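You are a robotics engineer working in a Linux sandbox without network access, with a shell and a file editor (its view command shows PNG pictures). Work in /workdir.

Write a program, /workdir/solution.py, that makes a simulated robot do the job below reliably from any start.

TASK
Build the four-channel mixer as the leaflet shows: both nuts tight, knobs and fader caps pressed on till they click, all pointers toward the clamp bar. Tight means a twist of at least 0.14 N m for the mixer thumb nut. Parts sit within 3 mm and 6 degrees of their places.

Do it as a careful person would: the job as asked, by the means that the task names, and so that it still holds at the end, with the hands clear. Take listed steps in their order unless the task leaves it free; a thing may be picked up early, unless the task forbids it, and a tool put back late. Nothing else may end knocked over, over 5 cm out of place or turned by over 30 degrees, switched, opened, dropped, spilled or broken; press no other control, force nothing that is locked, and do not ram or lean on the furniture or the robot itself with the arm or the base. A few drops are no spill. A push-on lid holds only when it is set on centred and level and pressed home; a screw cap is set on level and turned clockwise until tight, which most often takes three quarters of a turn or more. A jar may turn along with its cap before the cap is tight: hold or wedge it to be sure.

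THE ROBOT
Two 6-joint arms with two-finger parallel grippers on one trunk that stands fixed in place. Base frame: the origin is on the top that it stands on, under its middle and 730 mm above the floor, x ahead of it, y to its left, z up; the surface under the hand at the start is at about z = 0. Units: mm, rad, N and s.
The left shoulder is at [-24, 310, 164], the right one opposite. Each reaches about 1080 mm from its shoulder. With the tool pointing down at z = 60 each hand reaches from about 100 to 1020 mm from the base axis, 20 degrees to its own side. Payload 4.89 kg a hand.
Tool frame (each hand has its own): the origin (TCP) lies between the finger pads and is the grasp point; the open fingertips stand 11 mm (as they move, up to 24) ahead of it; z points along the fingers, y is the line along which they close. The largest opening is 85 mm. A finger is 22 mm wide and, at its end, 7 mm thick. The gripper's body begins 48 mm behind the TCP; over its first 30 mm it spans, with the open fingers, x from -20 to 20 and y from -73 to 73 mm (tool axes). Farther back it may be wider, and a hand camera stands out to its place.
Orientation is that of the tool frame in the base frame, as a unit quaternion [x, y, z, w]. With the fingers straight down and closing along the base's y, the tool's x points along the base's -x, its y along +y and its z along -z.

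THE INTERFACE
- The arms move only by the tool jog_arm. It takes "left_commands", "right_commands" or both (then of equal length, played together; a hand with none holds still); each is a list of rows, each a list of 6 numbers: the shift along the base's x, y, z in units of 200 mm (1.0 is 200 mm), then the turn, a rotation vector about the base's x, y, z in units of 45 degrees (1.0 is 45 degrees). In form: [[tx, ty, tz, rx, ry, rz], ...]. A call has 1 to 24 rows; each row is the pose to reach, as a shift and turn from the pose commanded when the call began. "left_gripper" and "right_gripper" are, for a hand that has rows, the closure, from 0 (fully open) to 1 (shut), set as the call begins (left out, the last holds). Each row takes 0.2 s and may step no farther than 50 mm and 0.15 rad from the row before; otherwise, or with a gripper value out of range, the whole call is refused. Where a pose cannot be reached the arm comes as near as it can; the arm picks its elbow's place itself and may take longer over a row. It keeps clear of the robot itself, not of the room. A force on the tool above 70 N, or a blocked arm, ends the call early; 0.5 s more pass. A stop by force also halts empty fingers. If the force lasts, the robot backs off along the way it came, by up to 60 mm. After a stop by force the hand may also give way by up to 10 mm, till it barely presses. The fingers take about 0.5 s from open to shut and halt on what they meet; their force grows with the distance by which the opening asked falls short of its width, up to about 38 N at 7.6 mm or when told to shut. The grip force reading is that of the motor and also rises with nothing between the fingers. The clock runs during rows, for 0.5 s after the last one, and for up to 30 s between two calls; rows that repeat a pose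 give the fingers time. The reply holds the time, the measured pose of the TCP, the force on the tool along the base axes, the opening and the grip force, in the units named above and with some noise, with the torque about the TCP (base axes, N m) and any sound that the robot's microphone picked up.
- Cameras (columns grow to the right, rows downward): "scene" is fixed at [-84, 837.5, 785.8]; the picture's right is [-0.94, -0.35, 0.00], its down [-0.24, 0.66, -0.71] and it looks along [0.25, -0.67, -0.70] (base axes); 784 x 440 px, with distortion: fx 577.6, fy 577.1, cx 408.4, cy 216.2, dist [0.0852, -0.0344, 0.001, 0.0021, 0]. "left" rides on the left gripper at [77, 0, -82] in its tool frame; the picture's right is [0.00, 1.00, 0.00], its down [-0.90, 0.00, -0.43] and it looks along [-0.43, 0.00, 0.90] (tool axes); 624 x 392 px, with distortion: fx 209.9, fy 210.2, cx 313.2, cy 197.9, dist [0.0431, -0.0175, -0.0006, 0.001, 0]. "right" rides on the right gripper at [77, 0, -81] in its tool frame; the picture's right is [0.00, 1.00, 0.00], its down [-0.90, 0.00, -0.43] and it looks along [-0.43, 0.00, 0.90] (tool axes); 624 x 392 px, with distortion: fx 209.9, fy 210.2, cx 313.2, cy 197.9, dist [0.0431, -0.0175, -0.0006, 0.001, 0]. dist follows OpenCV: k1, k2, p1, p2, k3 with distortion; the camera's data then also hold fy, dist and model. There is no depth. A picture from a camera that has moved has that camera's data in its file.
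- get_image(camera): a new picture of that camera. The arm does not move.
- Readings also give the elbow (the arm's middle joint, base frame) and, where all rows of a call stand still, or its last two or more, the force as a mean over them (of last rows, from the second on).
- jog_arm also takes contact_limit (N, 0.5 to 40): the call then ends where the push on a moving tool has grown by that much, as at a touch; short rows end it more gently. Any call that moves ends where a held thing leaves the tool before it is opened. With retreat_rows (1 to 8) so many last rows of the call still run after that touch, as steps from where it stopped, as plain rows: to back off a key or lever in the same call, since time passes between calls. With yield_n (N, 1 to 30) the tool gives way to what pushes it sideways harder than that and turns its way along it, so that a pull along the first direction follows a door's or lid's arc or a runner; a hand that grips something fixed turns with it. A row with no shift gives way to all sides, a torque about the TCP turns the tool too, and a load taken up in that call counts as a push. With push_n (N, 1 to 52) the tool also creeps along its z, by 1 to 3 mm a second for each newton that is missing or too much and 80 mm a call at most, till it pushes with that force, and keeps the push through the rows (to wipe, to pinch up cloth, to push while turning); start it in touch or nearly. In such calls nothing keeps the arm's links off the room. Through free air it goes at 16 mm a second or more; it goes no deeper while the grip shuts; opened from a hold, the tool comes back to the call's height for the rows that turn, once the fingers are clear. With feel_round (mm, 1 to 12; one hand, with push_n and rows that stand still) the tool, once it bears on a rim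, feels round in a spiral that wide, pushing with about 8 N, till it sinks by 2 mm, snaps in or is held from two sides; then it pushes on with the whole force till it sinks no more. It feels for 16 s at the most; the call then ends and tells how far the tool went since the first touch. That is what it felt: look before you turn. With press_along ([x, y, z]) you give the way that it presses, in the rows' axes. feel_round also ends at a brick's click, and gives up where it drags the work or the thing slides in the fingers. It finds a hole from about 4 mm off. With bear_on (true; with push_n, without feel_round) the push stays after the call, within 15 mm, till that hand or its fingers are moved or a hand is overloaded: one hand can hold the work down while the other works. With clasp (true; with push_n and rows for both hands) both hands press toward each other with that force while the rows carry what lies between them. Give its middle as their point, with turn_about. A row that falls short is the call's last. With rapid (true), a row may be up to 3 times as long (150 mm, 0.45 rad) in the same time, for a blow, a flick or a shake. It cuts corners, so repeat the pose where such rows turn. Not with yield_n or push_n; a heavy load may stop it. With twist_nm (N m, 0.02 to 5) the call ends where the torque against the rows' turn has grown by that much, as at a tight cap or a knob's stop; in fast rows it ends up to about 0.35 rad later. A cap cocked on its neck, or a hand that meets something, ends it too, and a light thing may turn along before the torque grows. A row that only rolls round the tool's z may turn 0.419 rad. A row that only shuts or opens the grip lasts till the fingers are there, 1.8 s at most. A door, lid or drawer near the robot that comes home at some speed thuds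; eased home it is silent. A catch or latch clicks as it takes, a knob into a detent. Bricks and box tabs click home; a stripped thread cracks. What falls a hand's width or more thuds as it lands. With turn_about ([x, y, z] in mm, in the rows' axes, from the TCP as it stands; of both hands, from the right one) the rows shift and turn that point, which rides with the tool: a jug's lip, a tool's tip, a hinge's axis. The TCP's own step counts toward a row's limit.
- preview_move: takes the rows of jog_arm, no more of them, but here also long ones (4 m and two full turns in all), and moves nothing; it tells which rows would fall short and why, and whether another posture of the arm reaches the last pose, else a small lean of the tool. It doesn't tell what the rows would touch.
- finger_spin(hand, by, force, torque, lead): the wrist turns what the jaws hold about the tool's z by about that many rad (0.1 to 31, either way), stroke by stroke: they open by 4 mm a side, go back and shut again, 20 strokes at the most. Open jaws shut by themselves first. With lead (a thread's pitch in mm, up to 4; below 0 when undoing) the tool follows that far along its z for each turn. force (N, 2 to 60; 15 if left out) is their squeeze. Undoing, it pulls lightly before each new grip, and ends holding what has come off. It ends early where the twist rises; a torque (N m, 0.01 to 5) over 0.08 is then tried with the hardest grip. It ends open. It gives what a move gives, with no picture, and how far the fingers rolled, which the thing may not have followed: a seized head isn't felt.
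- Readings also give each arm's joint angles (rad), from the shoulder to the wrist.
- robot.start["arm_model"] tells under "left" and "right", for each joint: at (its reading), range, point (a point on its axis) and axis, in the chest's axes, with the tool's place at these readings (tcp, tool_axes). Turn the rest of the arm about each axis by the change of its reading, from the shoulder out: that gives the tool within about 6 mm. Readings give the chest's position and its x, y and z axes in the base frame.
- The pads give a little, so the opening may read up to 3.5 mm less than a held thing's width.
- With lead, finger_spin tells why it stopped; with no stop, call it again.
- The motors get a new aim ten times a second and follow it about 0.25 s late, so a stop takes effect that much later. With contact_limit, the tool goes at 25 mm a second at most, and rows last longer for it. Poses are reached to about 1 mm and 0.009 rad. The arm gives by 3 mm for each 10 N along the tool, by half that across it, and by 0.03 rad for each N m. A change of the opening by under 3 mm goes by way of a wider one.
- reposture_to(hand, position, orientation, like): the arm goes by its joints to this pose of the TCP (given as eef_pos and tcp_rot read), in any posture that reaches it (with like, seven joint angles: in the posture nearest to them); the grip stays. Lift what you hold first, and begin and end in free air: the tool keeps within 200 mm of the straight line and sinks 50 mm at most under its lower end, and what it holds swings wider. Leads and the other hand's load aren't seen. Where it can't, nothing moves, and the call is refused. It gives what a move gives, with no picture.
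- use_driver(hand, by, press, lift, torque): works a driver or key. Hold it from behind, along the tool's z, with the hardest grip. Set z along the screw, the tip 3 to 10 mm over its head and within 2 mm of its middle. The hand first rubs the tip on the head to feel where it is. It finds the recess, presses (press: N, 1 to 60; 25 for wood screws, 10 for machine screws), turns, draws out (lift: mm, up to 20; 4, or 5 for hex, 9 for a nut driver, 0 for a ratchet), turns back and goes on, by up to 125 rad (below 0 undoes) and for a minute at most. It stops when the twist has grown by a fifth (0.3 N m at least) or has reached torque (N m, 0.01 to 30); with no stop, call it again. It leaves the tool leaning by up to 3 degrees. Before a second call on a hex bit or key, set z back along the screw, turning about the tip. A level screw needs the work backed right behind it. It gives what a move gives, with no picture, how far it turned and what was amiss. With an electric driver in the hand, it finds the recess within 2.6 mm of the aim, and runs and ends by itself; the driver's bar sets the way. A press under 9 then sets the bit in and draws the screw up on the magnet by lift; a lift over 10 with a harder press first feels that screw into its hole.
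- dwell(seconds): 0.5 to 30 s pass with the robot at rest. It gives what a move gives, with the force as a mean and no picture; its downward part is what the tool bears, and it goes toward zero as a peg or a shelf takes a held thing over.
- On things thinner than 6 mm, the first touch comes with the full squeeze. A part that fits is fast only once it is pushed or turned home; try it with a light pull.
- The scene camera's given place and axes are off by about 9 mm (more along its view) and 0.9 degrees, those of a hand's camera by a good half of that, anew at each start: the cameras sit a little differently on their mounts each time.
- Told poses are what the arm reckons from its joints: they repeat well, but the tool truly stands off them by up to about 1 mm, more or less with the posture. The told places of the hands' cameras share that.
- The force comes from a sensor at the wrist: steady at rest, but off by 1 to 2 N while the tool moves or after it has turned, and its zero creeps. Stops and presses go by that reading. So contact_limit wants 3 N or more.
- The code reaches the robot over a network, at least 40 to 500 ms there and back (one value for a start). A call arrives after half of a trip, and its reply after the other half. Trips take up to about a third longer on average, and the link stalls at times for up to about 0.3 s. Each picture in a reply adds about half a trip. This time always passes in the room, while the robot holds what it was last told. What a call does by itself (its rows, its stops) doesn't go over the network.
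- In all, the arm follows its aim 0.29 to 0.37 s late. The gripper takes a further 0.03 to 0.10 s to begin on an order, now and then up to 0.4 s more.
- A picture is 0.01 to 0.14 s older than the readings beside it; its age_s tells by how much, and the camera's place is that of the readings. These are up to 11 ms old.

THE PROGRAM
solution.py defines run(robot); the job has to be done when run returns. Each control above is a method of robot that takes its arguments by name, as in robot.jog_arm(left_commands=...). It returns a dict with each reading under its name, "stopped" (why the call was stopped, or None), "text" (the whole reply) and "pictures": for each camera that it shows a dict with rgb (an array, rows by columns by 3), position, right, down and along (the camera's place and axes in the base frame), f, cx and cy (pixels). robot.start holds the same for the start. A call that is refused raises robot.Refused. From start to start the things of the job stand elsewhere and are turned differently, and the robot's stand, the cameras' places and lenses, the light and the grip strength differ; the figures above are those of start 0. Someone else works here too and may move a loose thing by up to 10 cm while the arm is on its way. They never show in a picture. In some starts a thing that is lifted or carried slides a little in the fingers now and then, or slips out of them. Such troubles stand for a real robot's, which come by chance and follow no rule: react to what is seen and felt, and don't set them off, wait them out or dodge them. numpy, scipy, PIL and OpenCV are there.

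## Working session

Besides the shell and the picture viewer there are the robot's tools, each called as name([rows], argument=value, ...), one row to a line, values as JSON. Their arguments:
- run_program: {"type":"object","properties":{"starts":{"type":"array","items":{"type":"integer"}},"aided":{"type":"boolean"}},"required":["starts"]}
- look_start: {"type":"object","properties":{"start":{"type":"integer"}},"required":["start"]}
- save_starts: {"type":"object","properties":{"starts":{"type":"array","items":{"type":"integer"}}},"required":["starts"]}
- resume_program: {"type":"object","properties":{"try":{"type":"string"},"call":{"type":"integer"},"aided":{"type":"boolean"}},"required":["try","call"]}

Start 0 reads:
clock: 0.0
left_eef_pos: [388.5, 0.0, 269.6]
left_tcp_rot: [0.0, 1.0, 0.0, 0.001]
left_force: [0.0, 0.0, 0.0]
left_torque: [0.0, 0.0, 0.0]
left_finger_gap: 85.1
left_grasp_force: 0.1
left_joint angles: [0.653, 0.073, 0.0, 1.693, 1.768, 1.571, 0.653]
left_elbow: [81.0, 394.9, 587.9]
right_eef_pos: [414.2, -379.1, 281.1]
right_tcp_rot: [0.002, 1.0, 0.0, 0.002]
right_force: [0.0, 0.0, 0.0]
right_torque: [0.0, 0.0, 0.0]
right_finger_gap: 85.1
right_grasp_force: 0.1
right_joint angles: [-0.272, -0.389, 0.0, 2.047, 1.662, 1.569, -0.269]
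right_elbow: [-92.9, -370.0, 556.8]
chest position: [0.0, -0.1, 163.8]
chest axes: [[1.0, 0.0, 0.0], [0.0, 1.0, 0.0], [0.0, 0.0, 1.0]]
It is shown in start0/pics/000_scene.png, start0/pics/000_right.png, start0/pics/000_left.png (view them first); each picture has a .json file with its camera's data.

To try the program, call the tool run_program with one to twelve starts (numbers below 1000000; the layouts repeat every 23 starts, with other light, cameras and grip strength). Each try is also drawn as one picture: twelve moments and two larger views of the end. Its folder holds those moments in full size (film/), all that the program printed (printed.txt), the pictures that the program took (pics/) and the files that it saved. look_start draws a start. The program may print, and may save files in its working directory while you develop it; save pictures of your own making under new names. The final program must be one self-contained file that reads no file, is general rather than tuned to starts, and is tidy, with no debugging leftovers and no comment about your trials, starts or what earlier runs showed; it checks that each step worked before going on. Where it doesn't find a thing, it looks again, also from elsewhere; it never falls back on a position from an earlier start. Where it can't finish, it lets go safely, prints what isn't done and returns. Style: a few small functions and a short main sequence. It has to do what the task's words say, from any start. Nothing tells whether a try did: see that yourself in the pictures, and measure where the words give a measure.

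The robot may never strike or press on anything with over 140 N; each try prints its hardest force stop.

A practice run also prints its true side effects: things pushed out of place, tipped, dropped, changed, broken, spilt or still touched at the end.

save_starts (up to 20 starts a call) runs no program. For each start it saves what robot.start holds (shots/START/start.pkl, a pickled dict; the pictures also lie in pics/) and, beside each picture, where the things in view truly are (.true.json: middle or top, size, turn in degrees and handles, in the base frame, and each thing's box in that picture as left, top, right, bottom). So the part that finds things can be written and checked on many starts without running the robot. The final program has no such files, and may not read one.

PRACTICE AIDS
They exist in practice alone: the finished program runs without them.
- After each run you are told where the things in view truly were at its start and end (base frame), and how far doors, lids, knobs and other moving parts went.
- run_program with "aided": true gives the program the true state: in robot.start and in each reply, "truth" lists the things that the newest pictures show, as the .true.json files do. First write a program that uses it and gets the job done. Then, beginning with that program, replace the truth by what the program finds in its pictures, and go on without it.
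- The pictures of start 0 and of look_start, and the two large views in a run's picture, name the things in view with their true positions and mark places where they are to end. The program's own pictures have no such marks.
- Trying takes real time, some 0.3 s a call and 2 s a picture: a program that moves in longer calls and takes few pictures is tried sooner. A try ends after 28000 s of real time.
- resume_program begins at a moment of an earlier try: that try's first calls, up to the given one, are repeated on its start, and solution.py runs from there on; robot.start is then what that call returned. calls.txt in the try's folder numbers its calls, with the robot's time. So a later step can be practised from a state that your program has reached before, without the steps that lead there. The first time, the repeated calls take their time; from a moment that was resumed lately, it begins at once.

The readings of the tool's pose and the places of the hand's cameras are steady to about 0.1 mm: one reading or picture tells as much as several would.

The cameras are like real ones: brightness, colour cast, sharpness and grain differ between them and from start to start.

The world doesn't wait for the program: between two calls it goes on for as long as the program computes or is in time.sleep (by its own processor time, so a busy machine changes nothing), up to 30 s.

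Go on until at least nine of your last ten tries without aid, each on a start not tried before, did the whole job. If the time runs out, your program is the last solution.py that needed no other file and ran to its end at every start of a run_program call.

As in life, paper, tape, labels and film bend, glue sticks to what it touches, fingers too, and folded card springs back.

```bash
cd /workdir; ls -laR . | head -60; for f in start0/pics/*.json; do echo $f; cat $f; echo; done; nproc; free -g
```

```text
.:
total 16
drwxr-xr-x  4 agent agent 4096 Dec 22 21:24 .
drwxr-xr-x 22 root  root  4096 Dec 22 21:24 ..
drwxr-xr-x  2 agent agent 4096 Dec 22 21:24 pics
drwxr-xr-x  3 agent agent 4096 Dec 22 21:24 start0

./pics:
total 8
drwxr-xr-x 2 agent agent 4096 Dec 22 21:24 .
drwxr-xr-x 4 agent agent 4096 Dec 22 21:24 ..

./start0:
total 12
drwxr-xr-x 3 agent agent 4096 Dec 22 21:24 .
drwxr-xr-x 4 agent agent 4096 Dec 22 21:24 ..
drwxr-xr-x 2 agent agent 4096 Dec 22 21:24 pics

./start0/pics:
total 1136
drwxr-xr-x 2 agent agent   4096 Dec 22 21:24 .
drwxr-xr-x 3 agent agent   4096 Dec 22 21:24 ..
-rw-r--r-- 1 agent agent    270 Jan  1  1970 000_left.json
-rw-r--r-- 1 agent agent 329601 Jan  1  1970 000_left.png
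-rw-r--r-- 1 agent agent    271 Jan  1  1970 000_right.json
-rw-r--r-- 1 agent agent 312814 Jan  1  1970 000_right.png
-rw-r--r-- 1 agent agent    273 Jan  1  1970 000_scene.json
-rw-r--r-- 1 agent agent 492674 Jan  1  1970 000_scene.png
start0/pics/000_left.json
{"position": [311.3, -0.4, 351.3], "right": [0.0001, 1.0, -0.0009], "down": [0.9025, 0.0003, 0.4308], "along": [0.4308, -0.0009, -0.9025], "f": 209.9, "cx": 313.2, "cy": 197.9, "fy": 210.2, "dist": [0.0431, -0.0175, -0.0006, 0.001, 0], "model": "radial", "age_s": 0.025}
start0/pics/000_right.json
{"position": [336.8, -378.9, 361.9], "right": [0.0028, 1.0, 0.0003], "down": [0.9015, -0.0027, 0.4329], "along": [0.4329, -0.001, -0.9015], "f": 209.9, "cx": 313.2, "cy": 197.9, "fy": 210.2, "dist": [0.0431, -0.0175, -0.0006, 0.001, 0], "model": "radial", "age_s": 0.031}
start0/pics/000_scene.json
{"position": [-84.0, 837.5, 785.8], "right": [-0.9374, -0.3482, 0.0], "down": [-0.2434, 0.6555, -0.7149], "along": [0.2489, -0.6702, -0.6992], "f": 577.6, "cx": 408.4, "cy": 216.2, "fy": 577.1, "dist": [0.0852, -0.0344, 0.001, 0.0021, 0], "model": "radial", "age_s": 0.061}
2
               total        used        free      shared  buff/cache   available
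Mem:               3           0           3           0           0           3
Swap:              0           0           0
```

View /workdir/start0/pics/000_scene.png

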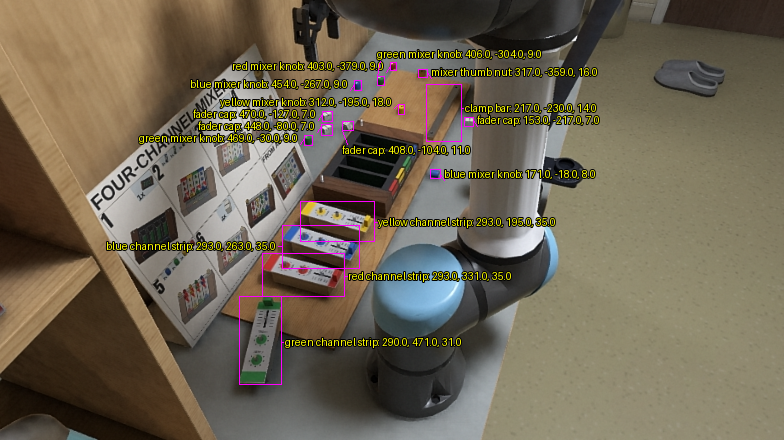

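View /workdir/start0/pics/000_right.png

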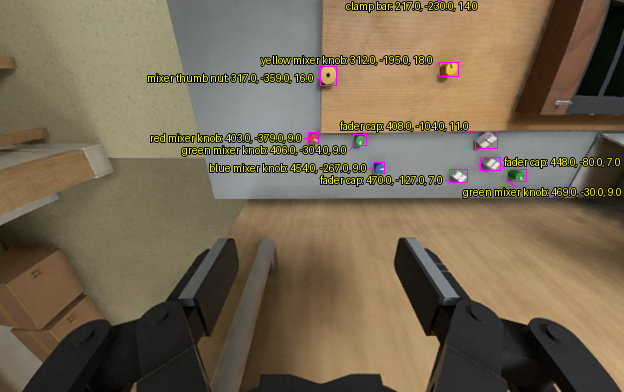

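View /workdir/start0/pics/000_left.png

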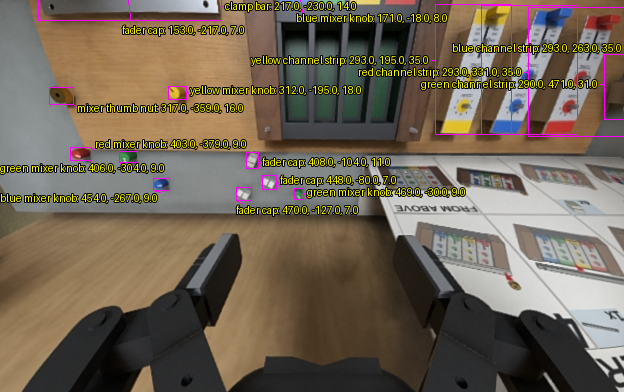

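save_starts(starts=[0,1,2,3,4,5,6,7,8,9,10,11,12,13,14,15,16,17,18,19])

```text
shots/0: start.pkl, pics/000_scene.true.json, pics/000_right.true.json, pics/000_left.true.json
shots/1: start.pkl, pics/000_scene.true.json, pics/000_right.true.json, pics/000_left.true.json
shots/2: start.pkl, pics/000_scene.true.json, pics/000_right.true.json, pics/000_left.true.json
shots/3: start.pkl, pics/000_scene.true.json, pics/000_right.true.json, pics/000_left.true.json
shots/4: start.pkl, pics/000_scene.true.json, pics/000_right.true.json, pics/000_left.true.json
shots/5: start.pkl, pics/000_scene.true.json, pics/000_right.true.json, pics/000_left.true.json
shots/6: start.pkl, pics/000_scene.true.json, pics/000_right.true.json, pics/000_left.true.json
shots/7: start.pkl, pics/000_scene.true.json, pics/000_right.true.json, pics/000_left.true.json
shots/8: start.pkl, pics/000_scene.true.json, pics/000_right.true.json, pics/000_left.true.json
shots/9: start.pkl, pics/000_scene.true.json, pics/000_right.true.json, pics/000_left.true.json
shots/10: start.pkl, pics/000_scene.true.json, pics/000_right.true.json, pics/000_left.true.json
shots/11: start.pkl, pics/000_scene.true.json, pics/000_right.true.json, pics/000_left.true.json
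shots/12: start.pkl, pics/000_scene.true.json, pics/000_right.true.json, pics/000_left.true.json
shots/13: start.pkl, pics/000_scene.true.json, pics/000_right.true.json, pics/000_left.true.json
shots/14: start.pkl, pics/000_scene.true.json, pics/000_right.true.json, pics/000_left.true.json
shots/15: start.pkl, pics/000_scene.true.json, pics/000_right.true.json, pics/000_left.true.json
shots/16: start.pkl, pics/000_scene.true.json, pics/000_right.true.json, pics/000_left.true.json
shots/17: start.pkl, pics/000_scene.true.json, pics/000_right.true.json, pics/000_left.true.json
shots/18: start.pkl, pics/000_scene.true.json, pics/000_right.true.json, pics/000_left.true.json
shots/19: start.pkl, pics/000_scene.true.json, pics/000_right.true.json, pics/000_left.true.json
```

look_start(start=1)

```text
clock: 0.0
left_eef_pos: [375.5, 98.2, 279.9]
left_tcp_rot: [0.001, 1.0, 0.0, 0.0]
left_force: [0.0, 0.0, 0.0]
left_torque: [0.0, 0.0, 0.0]
left_finger_gap: 85.2
left_grasp_force: 0.3
left_joint angles: [0.494, -0.134, 0.0, 1.868, 1.735, 1.571, 0.49]
left_elbow: [6.9, 441.1, 585.0]
right_eef_pos: [411.9, -235.7, 362.0]
right_tcp_rot: [0.0, 1.0, 0.0, 0.0]
right_force: [0.0, 0.0, 0.0]
right_torque: [0.0, 0.0, 0.0]
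right_finger_gap: 85.2
right_grasp_force: 0.0
right_joint angles: [0.138, -0.279, 0.0, 1.77, 1.491, 1.571, 0.138]
right_elbow: [-57.2, -429.1, 573.0]
chest position: [0.1, 0.2, 163.9]
chest axes: [[1.0, -0.0002, 0.0], [0.0002, 1.0, 0.0], [0.0, 0.0, 1.0]]
head pan, tilt: [0.052, 1.162]
pictures: runs/002_start1/pics/000_scene.png, runs/002_start1/pics/000_right.png, runs/002_start1/pics/000_left.png
```

```bash
cd /workdir; ls shots/0 shots/0/pics; cat shots/0/pics/000_scene.true.json; echo; cat shots/0/pics/000_left.true.json; python3 -c "
import pickle
s=pickle.load(open('shots/0/start.pkl','rb'))
for k,v in s.items():
    if k=='pictures':
        for c,p in v.items(): print(c,{a:(b if a!='rgb' else b.shape) for a,b in p.items()})
    else: print(k,v)
"; python3 -c "import cv2,scipy,numpy,sys;print(cv2.__version__,scipy.__version__,numpy.__version__,sys.version)"; pip list 2>/dev/null
```

```text
shots/0:
pics
start.pkl

shots/0/pics:
000_left.json
000_left.png
000_left.true.json
000_right.json
000_right.png
000_right.true.json
000_scene.json
000_scene.png
000_scene.true.json
{"time_s": 0.0, "things": [{"name": "red channel strip", "centre": [293.0, 331.0, 35.0], "size": [37.0, 134.0, 52.0], "yaw": -88.0, "tilt": 0, "foot_top_z": [9.0, 61.0], "box": [262, 253, 344, 296]}, {"name": "yellow channel strip", "centre": [293.0, 195.0, 35.0], "size": [37.0, 134.0, 52.0], "yaw": -91.0, "tilt": 0, "foot_top_z": [9.0, 61.0], "box": [300, 201, 374, 241]}, {"name": "green channel strip", "centre": [290.0, 471.0, 31.0], "size": [37.0, 134.0, 52.0], "yaw": 17.0, "tilt": 6, "foot_top_z": [-2.0, 64.0], "box": [239, 296, 281, 384]}, {"name": "blue channel strip", "centre": [293.0, 263.0, 35.0], "size": [37.0, 134.0, 52.0], "yaw": -92.0, "tilt": 0, "foot_top_z": [9.0, 61.0], "box": [282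, 225, 359, 268]}, {"name": "clamp bar", "centre": [217.0, -230.0, 14.0], "size": [220.0, 16.0, 10.0], "yaw": -90.0, "tilt": 0, "foot_top_z": [9.0, 19.0], "box": [426, 84, 461, 141]}, {"name": "mixer thumb nut", "centre": [317.0, -359.0, 16.0], "size": [22.0, 22.0, 14.0], "yaw": -100.0, "tilt": 0, "foot_top_z": [9.0, 23.0], "box": [418, 69, 427, 77]}, {"name": "red mixer knob", "centre": [403.0, -379.0, 9.0], "size": [16.0, 16.0, 17.0], "yaw": -26.0, "tilt": 0, "foot_top_z": [0.0, 17.0], "box": [390, 62, 396, 70]}, {"name": "yellow mixer knob", "centre": [312.0, -195.0, 18.0], "size": [16.0, 16.0, 17.0], "yaw": 121.0, "tilt": 0, "foot_top_z": [9.0, 26.0], "box": [398, 104, 404, 114]}, {"name": "green mixer knob", "centre": [469.0, -30.0, 9.0], "size": [16.0, 16.0, 17.0], "yaw": -57.0, "tilt": 0, "foot_top_z": [0.0, 17.0], "box": [304, 135, 312, 145]}, {"name": "green mixer knob", "centre": [406.0, -304.0, 9.0], "size": [16.0, 16.0, 17.0], "yaw": -91.0, "tilt": 0, "foot_top_z": [0.0, 17.0], "box": [377, 76, 384, 85]}, {"name": "blue mixer knob", "centre": [454.0, -267.0, 9.0], "size": [16.0, 16.0, 17.0], "yaw": 5.0, "tilt": 0, "foot_top_z": [0.0, 17.0], "box": [354, 80, 361, 90]}, {"name": "blue mixer knob", "centre": [171.0, -18.0, 8.0], "size": [16.0, 16.0, 17.0], "yaw": 94.0, "tilt": 90, "foot_top_z": [-2.0, 18.0], "box": [430, 169, 440, 178]}, {"name": "fader cap", "centre": [448.0, -80.0, 7.0], "size": [12.0, 20.0, 14.0], "yaw": 151.0, "tilt": 0, "foot_top_z": [0.0, 14.0], "box": [321, 124, 332, 135]}, {"name": "fader cap", "centre": [408.0, -104.0, 11.0], "size": [12.0, 20.0, 14.0], "yaw": 64.0, "tilt": 24, "foot_top_z": [0.0, 22.0], "box": [342, 121, 353, 130]}, {"name": "fader cap", "centre": [470.0, -127.0, 7.0], "size": [12.0, 20.0, 14.0], "yaw": 147.0, "tilt":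 0, "foot_top_z": [0.0, 14.0], "box": [322, 111, 332, 121]}, {"name": "fader cap", "centre": [153.0, -217.0, 7.0], "size": [12.0, 20.0, 14.0], "yaw": -77.0, "tilt": 0, "foot_top_z": [0.0, 14.0], "box": [464, 117, 473, 126]}]}
{"time_s": 0.0, "things": [{"name": "red channel strip", "centre": [293.0, 331.0, 35.0], "size": [37.0, 134.0, 52.0], "yaw": -88.0, "tilt": 0, "foot_top_z": [9.0, 61.0], "box": [528, 7, 631, 136]}, {"name": "yellow channel strip", "centre": [293.0, 195.0, 35.0], "size": [37.0, 134.0, 52.0], "yaw": -91.0, "tilt": 0, "foot_top_z": [9.0, 61.0], "box": [435, 4, 511, 134]}, {"name": "green channel strip", "centre": [290.0, 471.0, 31.0], "size": [37.0, 134.0, 52.0], "yaw": 17.0, "tilt": 6, "foot_top_z": [-2.0, 64.0], "box": [604, 54, 680, 119]}, {"name": "blue channel strip", "centre": [293.0, 263.0, 35.0], "size": [37.0, 134.0, 52.0], "yaw": -92.0, "tilt": 0, "foot_top_z": [9.0, 61.0], "box": [481, 5, 577, 134]}, {"name": "clamp bar", "centre": [217.0, -230.0, 14.0], "size": [220.0, 16.0, 10.0], "yaw": -90.0, "tilt": 0, "foot_top_z": [9.0, 19.0], "box": [38, -6, 221, 20]}, {"name": "mixer thumb nut", "centre": [317.0, -359.0, 16.0], "size": [22.0, 22.0, 14.0], "yaw": -100.0, "tilt": 0, "foot_top_z": [9.0, 23.0], "box": [49, 87, 73, 104]}, {"name": "red mixer knob", "centre": [403.0, -379.0, 9.0], "size": [16.0, 16.0, 17.0], "yaw": -26.0, "tilt": 0, "foot_top_z": [0.0, 17.0], "box": [70, 147, 91, 160]}, {"name": "yellow mixer knob", "centre": [312.0, -195.0, 18.0], "size": [16.0, 16.0, 17.0], "yaw": 121.0, "tilt": 0, "foot_top_z": [9.0, 26.0], "box": [168, 86, 186, 99]}, {"name": "green mixer knob", "centre": [469.0, -30.0, 9.0], "size": [16.0, 16.0, 17.0], "yaw": -57.0, "tilt": 0, "foot_top_z": [0.0, 17.0], "box": [294, 188, 303, 199]}, {"name": "green mixer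 knob", "centre": [406.0, -304.0, 9.0], "size": [16.0, 16.0, 17.0], "yaw": -91.0, "tilt": 0, "foot_top_z": [0.0, 17.0], "box": [119, 151, 137, 162]}, {"name": "blue mixer knob", "centre": [454.0, -267.0, 9.0], "size": [16.0, 16.0, 17.0], "yaw": 5.0, "tilt": 0, "foot_top_z": [0.0, 17.0], "box": [153, 178, 169, 190]}, {"name": "blue mixer knob", "centre": [171.0, -18.0, 8.0], "size": [16.0, 16.0, 17.0], "yaw": 94.0, "tilt": 90, "foot_top_z": [-2.0, 18.0], "box": [296, -57, 309, -29]}, {"name": "fader cap", "centre": [448.0, -80.0, 7.0], "size": [12.0, 20.0, 14.0], "yaw": 151.0, "tilt": 0, "foot_top_z": [0.0, 14.0], "box": [262, 175, 276, 189]}, {"name": "fader cap", "centre": [408.0, -104.0, 11.0], "size": [12.0, 20.0, 14.0], "yaw": 64.0, "tilt": 24, "foot_top_z": [0.0, 22.0], "box": [246, 152, 258, 168]}, {"name": "fader cap", "centre": [470.0, -127.0, 7.0], "size": [12.0, 20.0, 14.0], "yaw": 147.0, "tilt": 0, "foot_top_z": [0.0, 14.0], "box": [236, 187, 251, 200]}, {"name": "fader cap", "centre": [153.0, -217.0, 7.0], "size": [12.0, 20.0, 14.0], "yaw": -77.0, "tilt": 0, "foot_top_z": [0.0, 14.0], "box": [122, -56, 141, -46]}]}stopped None
text clock: 0.0
left_eef_pos: [388.5, 0.0, 269.6]
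left_tcp_rot: [0.0, 1.0, 0.0, 0.001]
left_force: [0.0, 0.0, 0.0]
left_torque: [0.0, 0.0, 0.0]
left_finger_gap: 85.1
left_grasp_force: 0.1
left_joint angles: [0.653, 0.073, 0.0, 1.693, 1.768, 1.571, 0.653]
left_elbow: [81.0, 394.9, 587.9]
right_eef_pos: [414.2, -379.1, 281.1]
right_tcp_rot: [0.002, 1.0, 0.0, 0.002]
right_force: [0.0, 0.0, 0.0]
right_torque: [0.0, 0.0, 0.0]
right_finger_gap: 85.1
right_grasp_force: 0.1
right_joint angles: [-0.272, -0.389, 0.0, 2.047, 1.662, 1.569, -0.269]
right_elbow: [-92.9, -370.0, 556.8]
chest position: [0.0, -0.1, 163.8]
chest axes: [[1.0, 0.0, 0.0], [0.0, 1.0, 0.0], [0.0, 0.0, 1.0]]
clock 0.0
left_eef_pos [388.5, 0.0, 269.6]
left_tcp_rot [0.0, 1.0, 0.0, 0.001]
left_force [0.0, 0.0, 0.0]
left_torque [0.0, 0.0, 0.0]
left_finger_gap 85.1
left_grasp_force 0.1
left_joint angles [0.653, 0.073, 0.0, 1.693, 1.768, 1.571, 0.653]
left_elbow [81.0, 394.9, 587.9]
right_eef_pos [414.2, -379.1, 281.1]
right_tcp_rot [0.002, 1.0, 0.0, 0.002]
right_force [0.0, 0.0, 0.0]
right_torque [0.0, 0.0, 0.0]
right_finger_gap 85.1
right_grasp_force 0.1
right_joint angles [-0.272, -0.389, 0.0, 2.047, 1.662, 1.569, -0.269]
right_elbow [-92.9, -370.0, 556.8]
chest position [0.0, -0.1, 163.8]
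chest axes [[1.0, 0.0, 0.0], [0.0, 1.0, 0.0], [0.0, 0.0, 1.0]]
scene {'position': array([-84. , 837.5, 785.8]), 'right': array([-0.9374, -0.3482,  0.    ]), 'down': array([-0.2434,  0.6555, -0.7149]), 'along': array([ 0.2489, -0.6702, -0.6992]), 'f': 577.6, 'cx': 408.4, 'cy': 216.2, 'fy': 577.1, 'dist': array([ 0.0852, -0.0344,  0.001 ,  0.0021,  0.    ]), 'model': 'radial', 'age_s': 0.061, 'rgb': (440, 784, 3)}
right {'position': array([ 336.8, -378.9,  361.9]), 'right': array([2.8e-03, 1.0e+00, 3.0e-04]), 'down': array([ 0.9015, -0.0027,  0.4329]), 'along': array([ 0.4329, -0.001 , -0.9015]), 'f': 209.9, 'cx': 313.2, 'cy': 197.9, 'fy': 210.2, 'dist': array([ 0.0431, -0.0175, -0.0006,  0.001 ,  0.    ]), 'model': 'radial', 'age_s': 0.031, 'rgb': (392, 624, 3)}
left {'position': array([311.3,  -0.4, 351.3]), 'right': array([ 1.e-04,  1.e+00, -9.e-04]), 'down': array([9.025e-01, 3.000e-04, 4.308e-01]), 'along': array([ 4.308e-01, -9.000e-04, -9.025e-01]), 'f': 209.9, 'cx': 313.2, 'cy': 197.9, 'fy': 210.2, 'dist': array([ 0.0431, -0.0175, -0.0006,  0.001 ,  0.    ]), 'model': 'radial', 'age_s': 0.025, 'rgb': (392, 624, 3)}
arm_model {'left': {'at': [0.65328, 0.074, 0.0, 1.69262, 1.76784, 1.57097, 0.65293], 'range': [[-2.96706, 2.96706], [-1.65806, 1.95477], [0.0, 0.0], [0.03491, 2.86234], [-1.15192, 4.76475], [-2.96706, 2.96706], [-3.05433, 3.05433]], 'point': [[60.0, 420.0, 0.0], [-23.9, 310.4, 0.0], [-23.9, 310.4, 0.0], [80.7, 395.3, 423.9], [386.1, 161.7, 347.6], [308.9, 60.8, 347.6], [388.4, 0.0, 247.7]], 'axis': [[0.0, 0.0, -1.0], [0.6077, 0.7941, 0.0], [0.0, 0.0, 0.0], [0.6077, 0.7941, 0.0], [-0.6077, -0.7941, 0.0], [0.7941, -0.6077, 0.0013], [-0.0011, 0.0007, 1.0]], 'slides': [False, False, False, False, False, False, False], 'tcp': [388.6, -0.1, 105.7], 'tool_axes':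 [[-1.0, 0.0003, -0.0011], [0.0003, 1.0, -0.0007], [0.0011, -0.0007, -1.0]]}, 'right': {'at': [-0.27157, -0.38886, 0.0, 2.04762, 1.66155, 1.5694, -0.26843], 'range': [[-2.96706, 2.96706], [-1.65806, 1.95477], [0.0, 0.0], [0.03491, 2.86234], [-1.15192, 4.76475], [-2.96706, 2.96706], [-3.05433, 3.05433]], 'point': [[60.0, -420.0, 0.0], [97.0, -287.1, 0.0], [97.0, -287.1, 0.0], [-93.4, -370.0, 393.3], [282.8, -474.8, 358.9], [316.9, -352.4, 358.9], [413.5, -379.2, 259.2]], 'axis': [[0.0, 0.0, 1.0], [0.2682, 0.9634, 0.0], [0.0, 0.0, 0.0], [0.2682, 0.9634, 0.0], [-0.2682, -0.9634, 0.0], [-0.9634, 0.2682, -0.0028], [0.0031, 0.0007, -1.0]], 'slides': [False, False, False, False, False, False, False], 'tcp': [414.0, -379.1, 117.1], 'tool_axes': [[-1.0, 0.003, -0.0031], [0.003, 1.0, 0.0007], [0.0031, 0.0007, -1.0]]}}
4.12.0 1.16.1 2.3.5 3.13.15 (main, Aug  5 2026, 12:25:43) [GCC 15.3.0]
```

View /workdir/runs/002_start1/pics/000_scene.png

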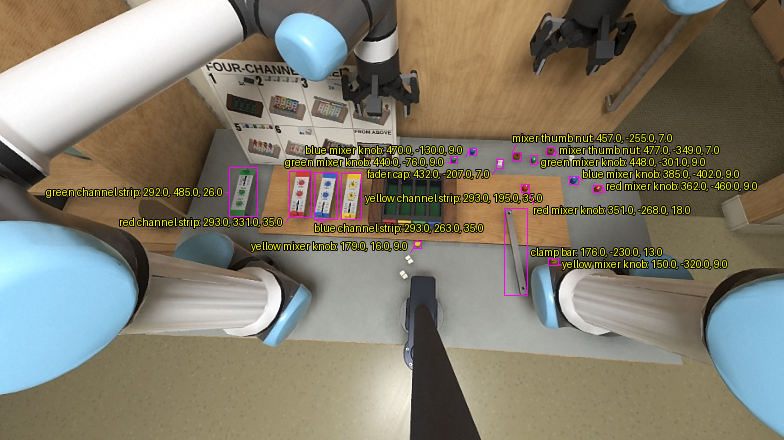

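View /workdir/runs/002_start1/pics/000_left.png

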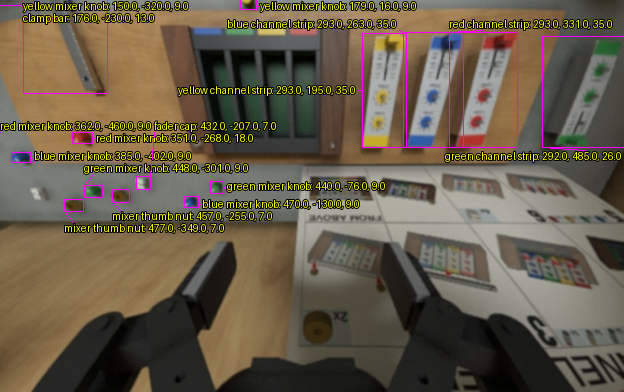

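save_starts(starts=[20,21,22,23,24,25,26,27,28,29,30,31,32,33,34,35,36,37,38,39])

```text
shots/20: start.pkl, pics/000_scene.true.json, pics/000_right.true.json, pics/000_left.true.json
shots/21: start.pkl, pics/000_scene.true.json, pics/000_right.true.json, pics/000_left.true.json
shots/22: start.pkl, pics/000_scene.true.json, pics/000_right.true.json, pics/000_left.true.json
shots/23: start.pkl, pics/000_scene.true.json, pics/000_right.true.json, pics/000_left.true.json
shots/24: start.pkl, pics/000_scene.true.json, pics/000_right.true.json, pics/000_left.true.json
shots/25: start.pkl, pics/000_scene.true.json, pics/000_right.true.json, pics/000_left.true.json
shots/26: start.pkl, pics/000_scene.true.json, pics/000_right.true.json, pics/000_left.true.json
shots/27: start.pkl, pics/000_scene.true.json, pics/000_right.true.json, pics/000_left.true.json
shots/28: start.pkl, pics/000_scene.true.json, pics/000_right.true.json, pics/000_left.true.json
shots/29: start.pkl, pics/000_scene.true.json, pics/000_right.true.json, pics/000_left.true.json
shots/30: start.pkl, pics/000_scene.true.json, pics/000_right.true.json, pics/000_left.true.json
shots/31: start.pkl, pics/000_scene.true.json, pics/000_right.true.json, pics/000_left.true.json
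shots/32: start.pkl, pics/000_scene.true.json, pics/000_right.true.json, pics/000_left.true.json
shots/33: start.pkl, pics/000_scene.true.json, pics/000_right.true.json, pics/000_left.true.json
shots/34: start.pkl, pics/000_scene.true.json, pics/000_right.true.json, pics/000_left.true.json
shots/35: start.pkl, pics/000_scene.true.json, pics/000_right.true.json, pics/000_left.true.json
shots/36: start.pkl, pics/000_scene.true.json, pics/000_right.true.json, pics/000_left.true.json
shots/37: start.pkl, pics/000_scene.true.json, pics/000_right.true.json, pics/000_left.true.json
shots/38: start.pkl, pics/000_scene.true.json, pics/000_right.true.json, pics/000_left.true.json
shots/39: start.pkl, pics/000_scene.true.json, pics/000_right.true.json, pics/000_left.true.json
```

```bash
cd /workdir; mkdir -p tools view; cat > tools/mont.py <<'E'
import pickle,numpy as np,cv2,sys
cam=sys.argv[1]; a=int(sys.argv[2]); b=int(sys.argv[3])
ims=[]
for s in range(a,b):
    d=pickle.load(open(f'shots/{s}/start.pkl','rb'))
    im=d['pictures'][cam]['rgb'][:,:,::-1].copy()
    im=cv2.resize(im,(660,370),interpolation=cv2.INTER_AREA)
    cv2.putText(im,str(s),(5,25),0,0.9,(0,255,255),2)
    ims.append(im)
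while len(ims)%3: ims.append(np.zeros_like(ims[0]))
cv2.imwrite(sys.argv[4],np.vstack([np.hstack(ims[i:i+3]) for i in range(0,len(ims),3)]))
E
python3 tools/mont.py scene 0 12 view/m1.png; python3 - <<'E'
import json,pickle,numpy as np
for s in range(20):
    d=pickle.load(open(f'shots/{s}/start.pkl','rb'))
    print(s,d['left_eef_pos'],d['right_eef_pos'],d['left_tcp_rot'],[ (c,p['rgb'].shape[:2],round(p['f'])) for c,p in d['pictures'].items()],d['pictures']['scene']['position'],d['chest position'])
E
```

```text
0 [388.5, 0.0, 269.6] [414.2, -379.1, 281.1] [0.0, 1.0, 0.0, 0.001] [('scene', (440, 784), 578), ('right', (392, 624), 210), ('left', (392, 624), 210)] [-84.  837.5 785.8] [0.0, -0.1, 163.8]
1 [375.5, 98.2, 279.9] [411.9, -235.7, 362.0] [0.001, 1.0, 0.0, 0.0] [('scene', (440, 784), 336), ('right', (392, 624), 210), ('left', (392, 624), 210)] [-96.2   3.4 828.6] [0.1, 0.2, 163.9]
2 [388.1, 22.8, 297.1] [439.0, -349.3, 312.9] [0.0, 1.0, 0.0, 0.001] [('scene', (440, 784), 567), ('right', (392, 624), 210), ('left', (392, 624), 210)] [-27.7 840.2 747.9] [0.0, -0.0, 164.0]
3 [386.8, -32.6, 313.5] [399.0, -582.8, 342.3] [0.001, 1.0, 0.0, 0.0] [('scene', (440, 784), 468), ('right', (392, 624), 210), ('left', (392, 624), 210)] [ 42.4 868.6 694. ] [0.0, 0.1, 164.0]
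4 [455.9, 133.0, 297.8] [400.5, -254.7, 295.9] [0.0, 1.0, 0.0, 0.0] [('scene', (440, 784), 316), ('right', (392, 624), 210), ('left', (392, 624), 210)] [-92.5  26.9 836.1] [-0.2, 0.0, 163.8]
5 [461.9, 108.1, 350.4] [407.7, -244.0, 333.4] [0.0, 1.0, 0.001, -0.001] [('scene', (440, 784), 598), ('right', (392, 624), 210), ('left', (392, 624), 210)] [-145.2  -39.  1105.1] [-0.1, 0.0, 163.9]
6 [388.3, -4.6, 269.8] [374.9, -499.2, 365.6] [0.0, 1.0, 0.0, 0.0] [('scene', (440, 784), 598), ('right', (392, 624), 210), ('left', (392, 624), 210)] [ -89.9  -88.7 1112.4] [-0.0, -0.2, 164.0]
7 [387.0, -34.9, 290.6] [402.1, -392.2, 279.2] [0.0, 1.0, 0.001, 0.0] [('scene', (440, 784), 598), ('right', (392, 624), 210), ('left', (392, 624), 210)] [ -85.2   19.7 1147.2] [-0.2, -0.0, 164.0]
8 [381.0, -74.6, 372.6] [303.0, -776.0, 266.9] [0.0, 1.0, 0.0, 0.0] [('scene', (440, 784), 312), ('right', (392, 624), 210), ('left', (392, 624), 210)] [-9.370e+01  7.000e-01  8.306e+02] [-0.0, 0.2, 164.0]
9 [410.9, 238.9, 367.1] [452.4, -147.1, 277.4] [0.001, 1.0, 0.0, 0.0] [('scene', (440, 784), 597), ('right', (392, 624), 210), ('left', (392, 624), 210)] [ -69.1  105.7 1129.6] [0.1, 0.0, 164.0]
10 [386.4, 40.2, 331.7] [380.8, -411.3, 368.3] [0.0, 1.0, 0.0, 0.0] [('scene', (440, 784), 598), ('right', (392, 624), 210), ('left', (392, 624), 210)] [ -962.4 -1162.3   572.8] [-0.1, -0.0, 164.0]
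11 [404.2, 249.3, 313.5] [462.0, -108.7, 289.5] [0.0, 1.0, 0.0, 0.001] [('scene', (440, 784), 598), ('right', (392, 624), 210), ('left', (392, 624), 210)] [-158.6  179.7 1132.8] [-0.1, 0.1, 164.2]
12 [450.9, 148.2, 302.2] [409.9, -239.9, 290.2] [0.0, 1.0, 0.0, 0.0] [('scene', (440, 784), 594), ('right', (392, 624), 210), ('left', (392, 624), 210)] [-122.   -33.5 1141.6] [0.2, -0.0, 163.9]
13 [388.4, -3.0, 364.8] [395.5, -397.8, 272.7] [0.0, 1.0, 0.0, 0.0] [('scene', (440, 784), 354), ('right', (392, 624), 210), ('left', (392, 624), 210)] [-95.7  -2.8 829.1] [0.1, 0.1, 164.0]
14 [386.1, -48.0, 280.6] [395.9, -457.1, 333.0] [0.0, 1.0, 0.0, 0.001] [('scene', (440, 784), 330), ('right', (392, 624), 210), ('left', (392, 624), 210)] [-97.1  -5.2 828.1] [0.2, -0.1, 164.0]
15 [371.7, 112.5, 271.6] [434.3, -191.8, 272.0] [0.0, 1.0, 0.0, 0.0] [('scene', (440, 784), 598), ('right', (392, 624), 210), ('left', (392, 624), 210)] [ -95.     1.4 1077.3] [0.0, 0.1, 164.0]
16 [386.3, -41.0, 299.6] [303.2, -776.4, 276.2] [0.0, 1.0, -0.001, 0.001] [('scene', (440, 784), 598), ('right', (392, 624), 210), ('left', (392, 624), 210)] [-229.4 -117.3 1186.6] [0.0, 0.2, 164.1]
17 [387.9, 19.6, 316.7] [401.6, -391.9, 357.0] [0.0, 1.0, 0.0, 0.0] [('scene', (440, 784), 598), ('right', (392, 624), 210), ('left', (392, 624), 210)] [-168.7  106.4 1126.6] [0.0, 0.0, 164.2]
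18 [386.7, 40.7, 265.3] [435.9, -353.5, 368.5] [0.0, 1.0, 0.0, 0.0] [('scene', (440, 784), 598), ('right', (392, 624), 210), ('left', (392, 624), 210)] [-97.9 791.8 690.2] [-0.0, -0.1, 164.1]
19 [382.6, -64.8, 350.1] [309.2, -782.5, 292.2] [0.0, 1.0, 0.0, 0.001] [('scene', (440, 784), 319), ('right', (392, 624), 210), ('left', (392, 624), 210)] [-99.5  10.2 826.9] [0.1, -0.0, 163.9]
```

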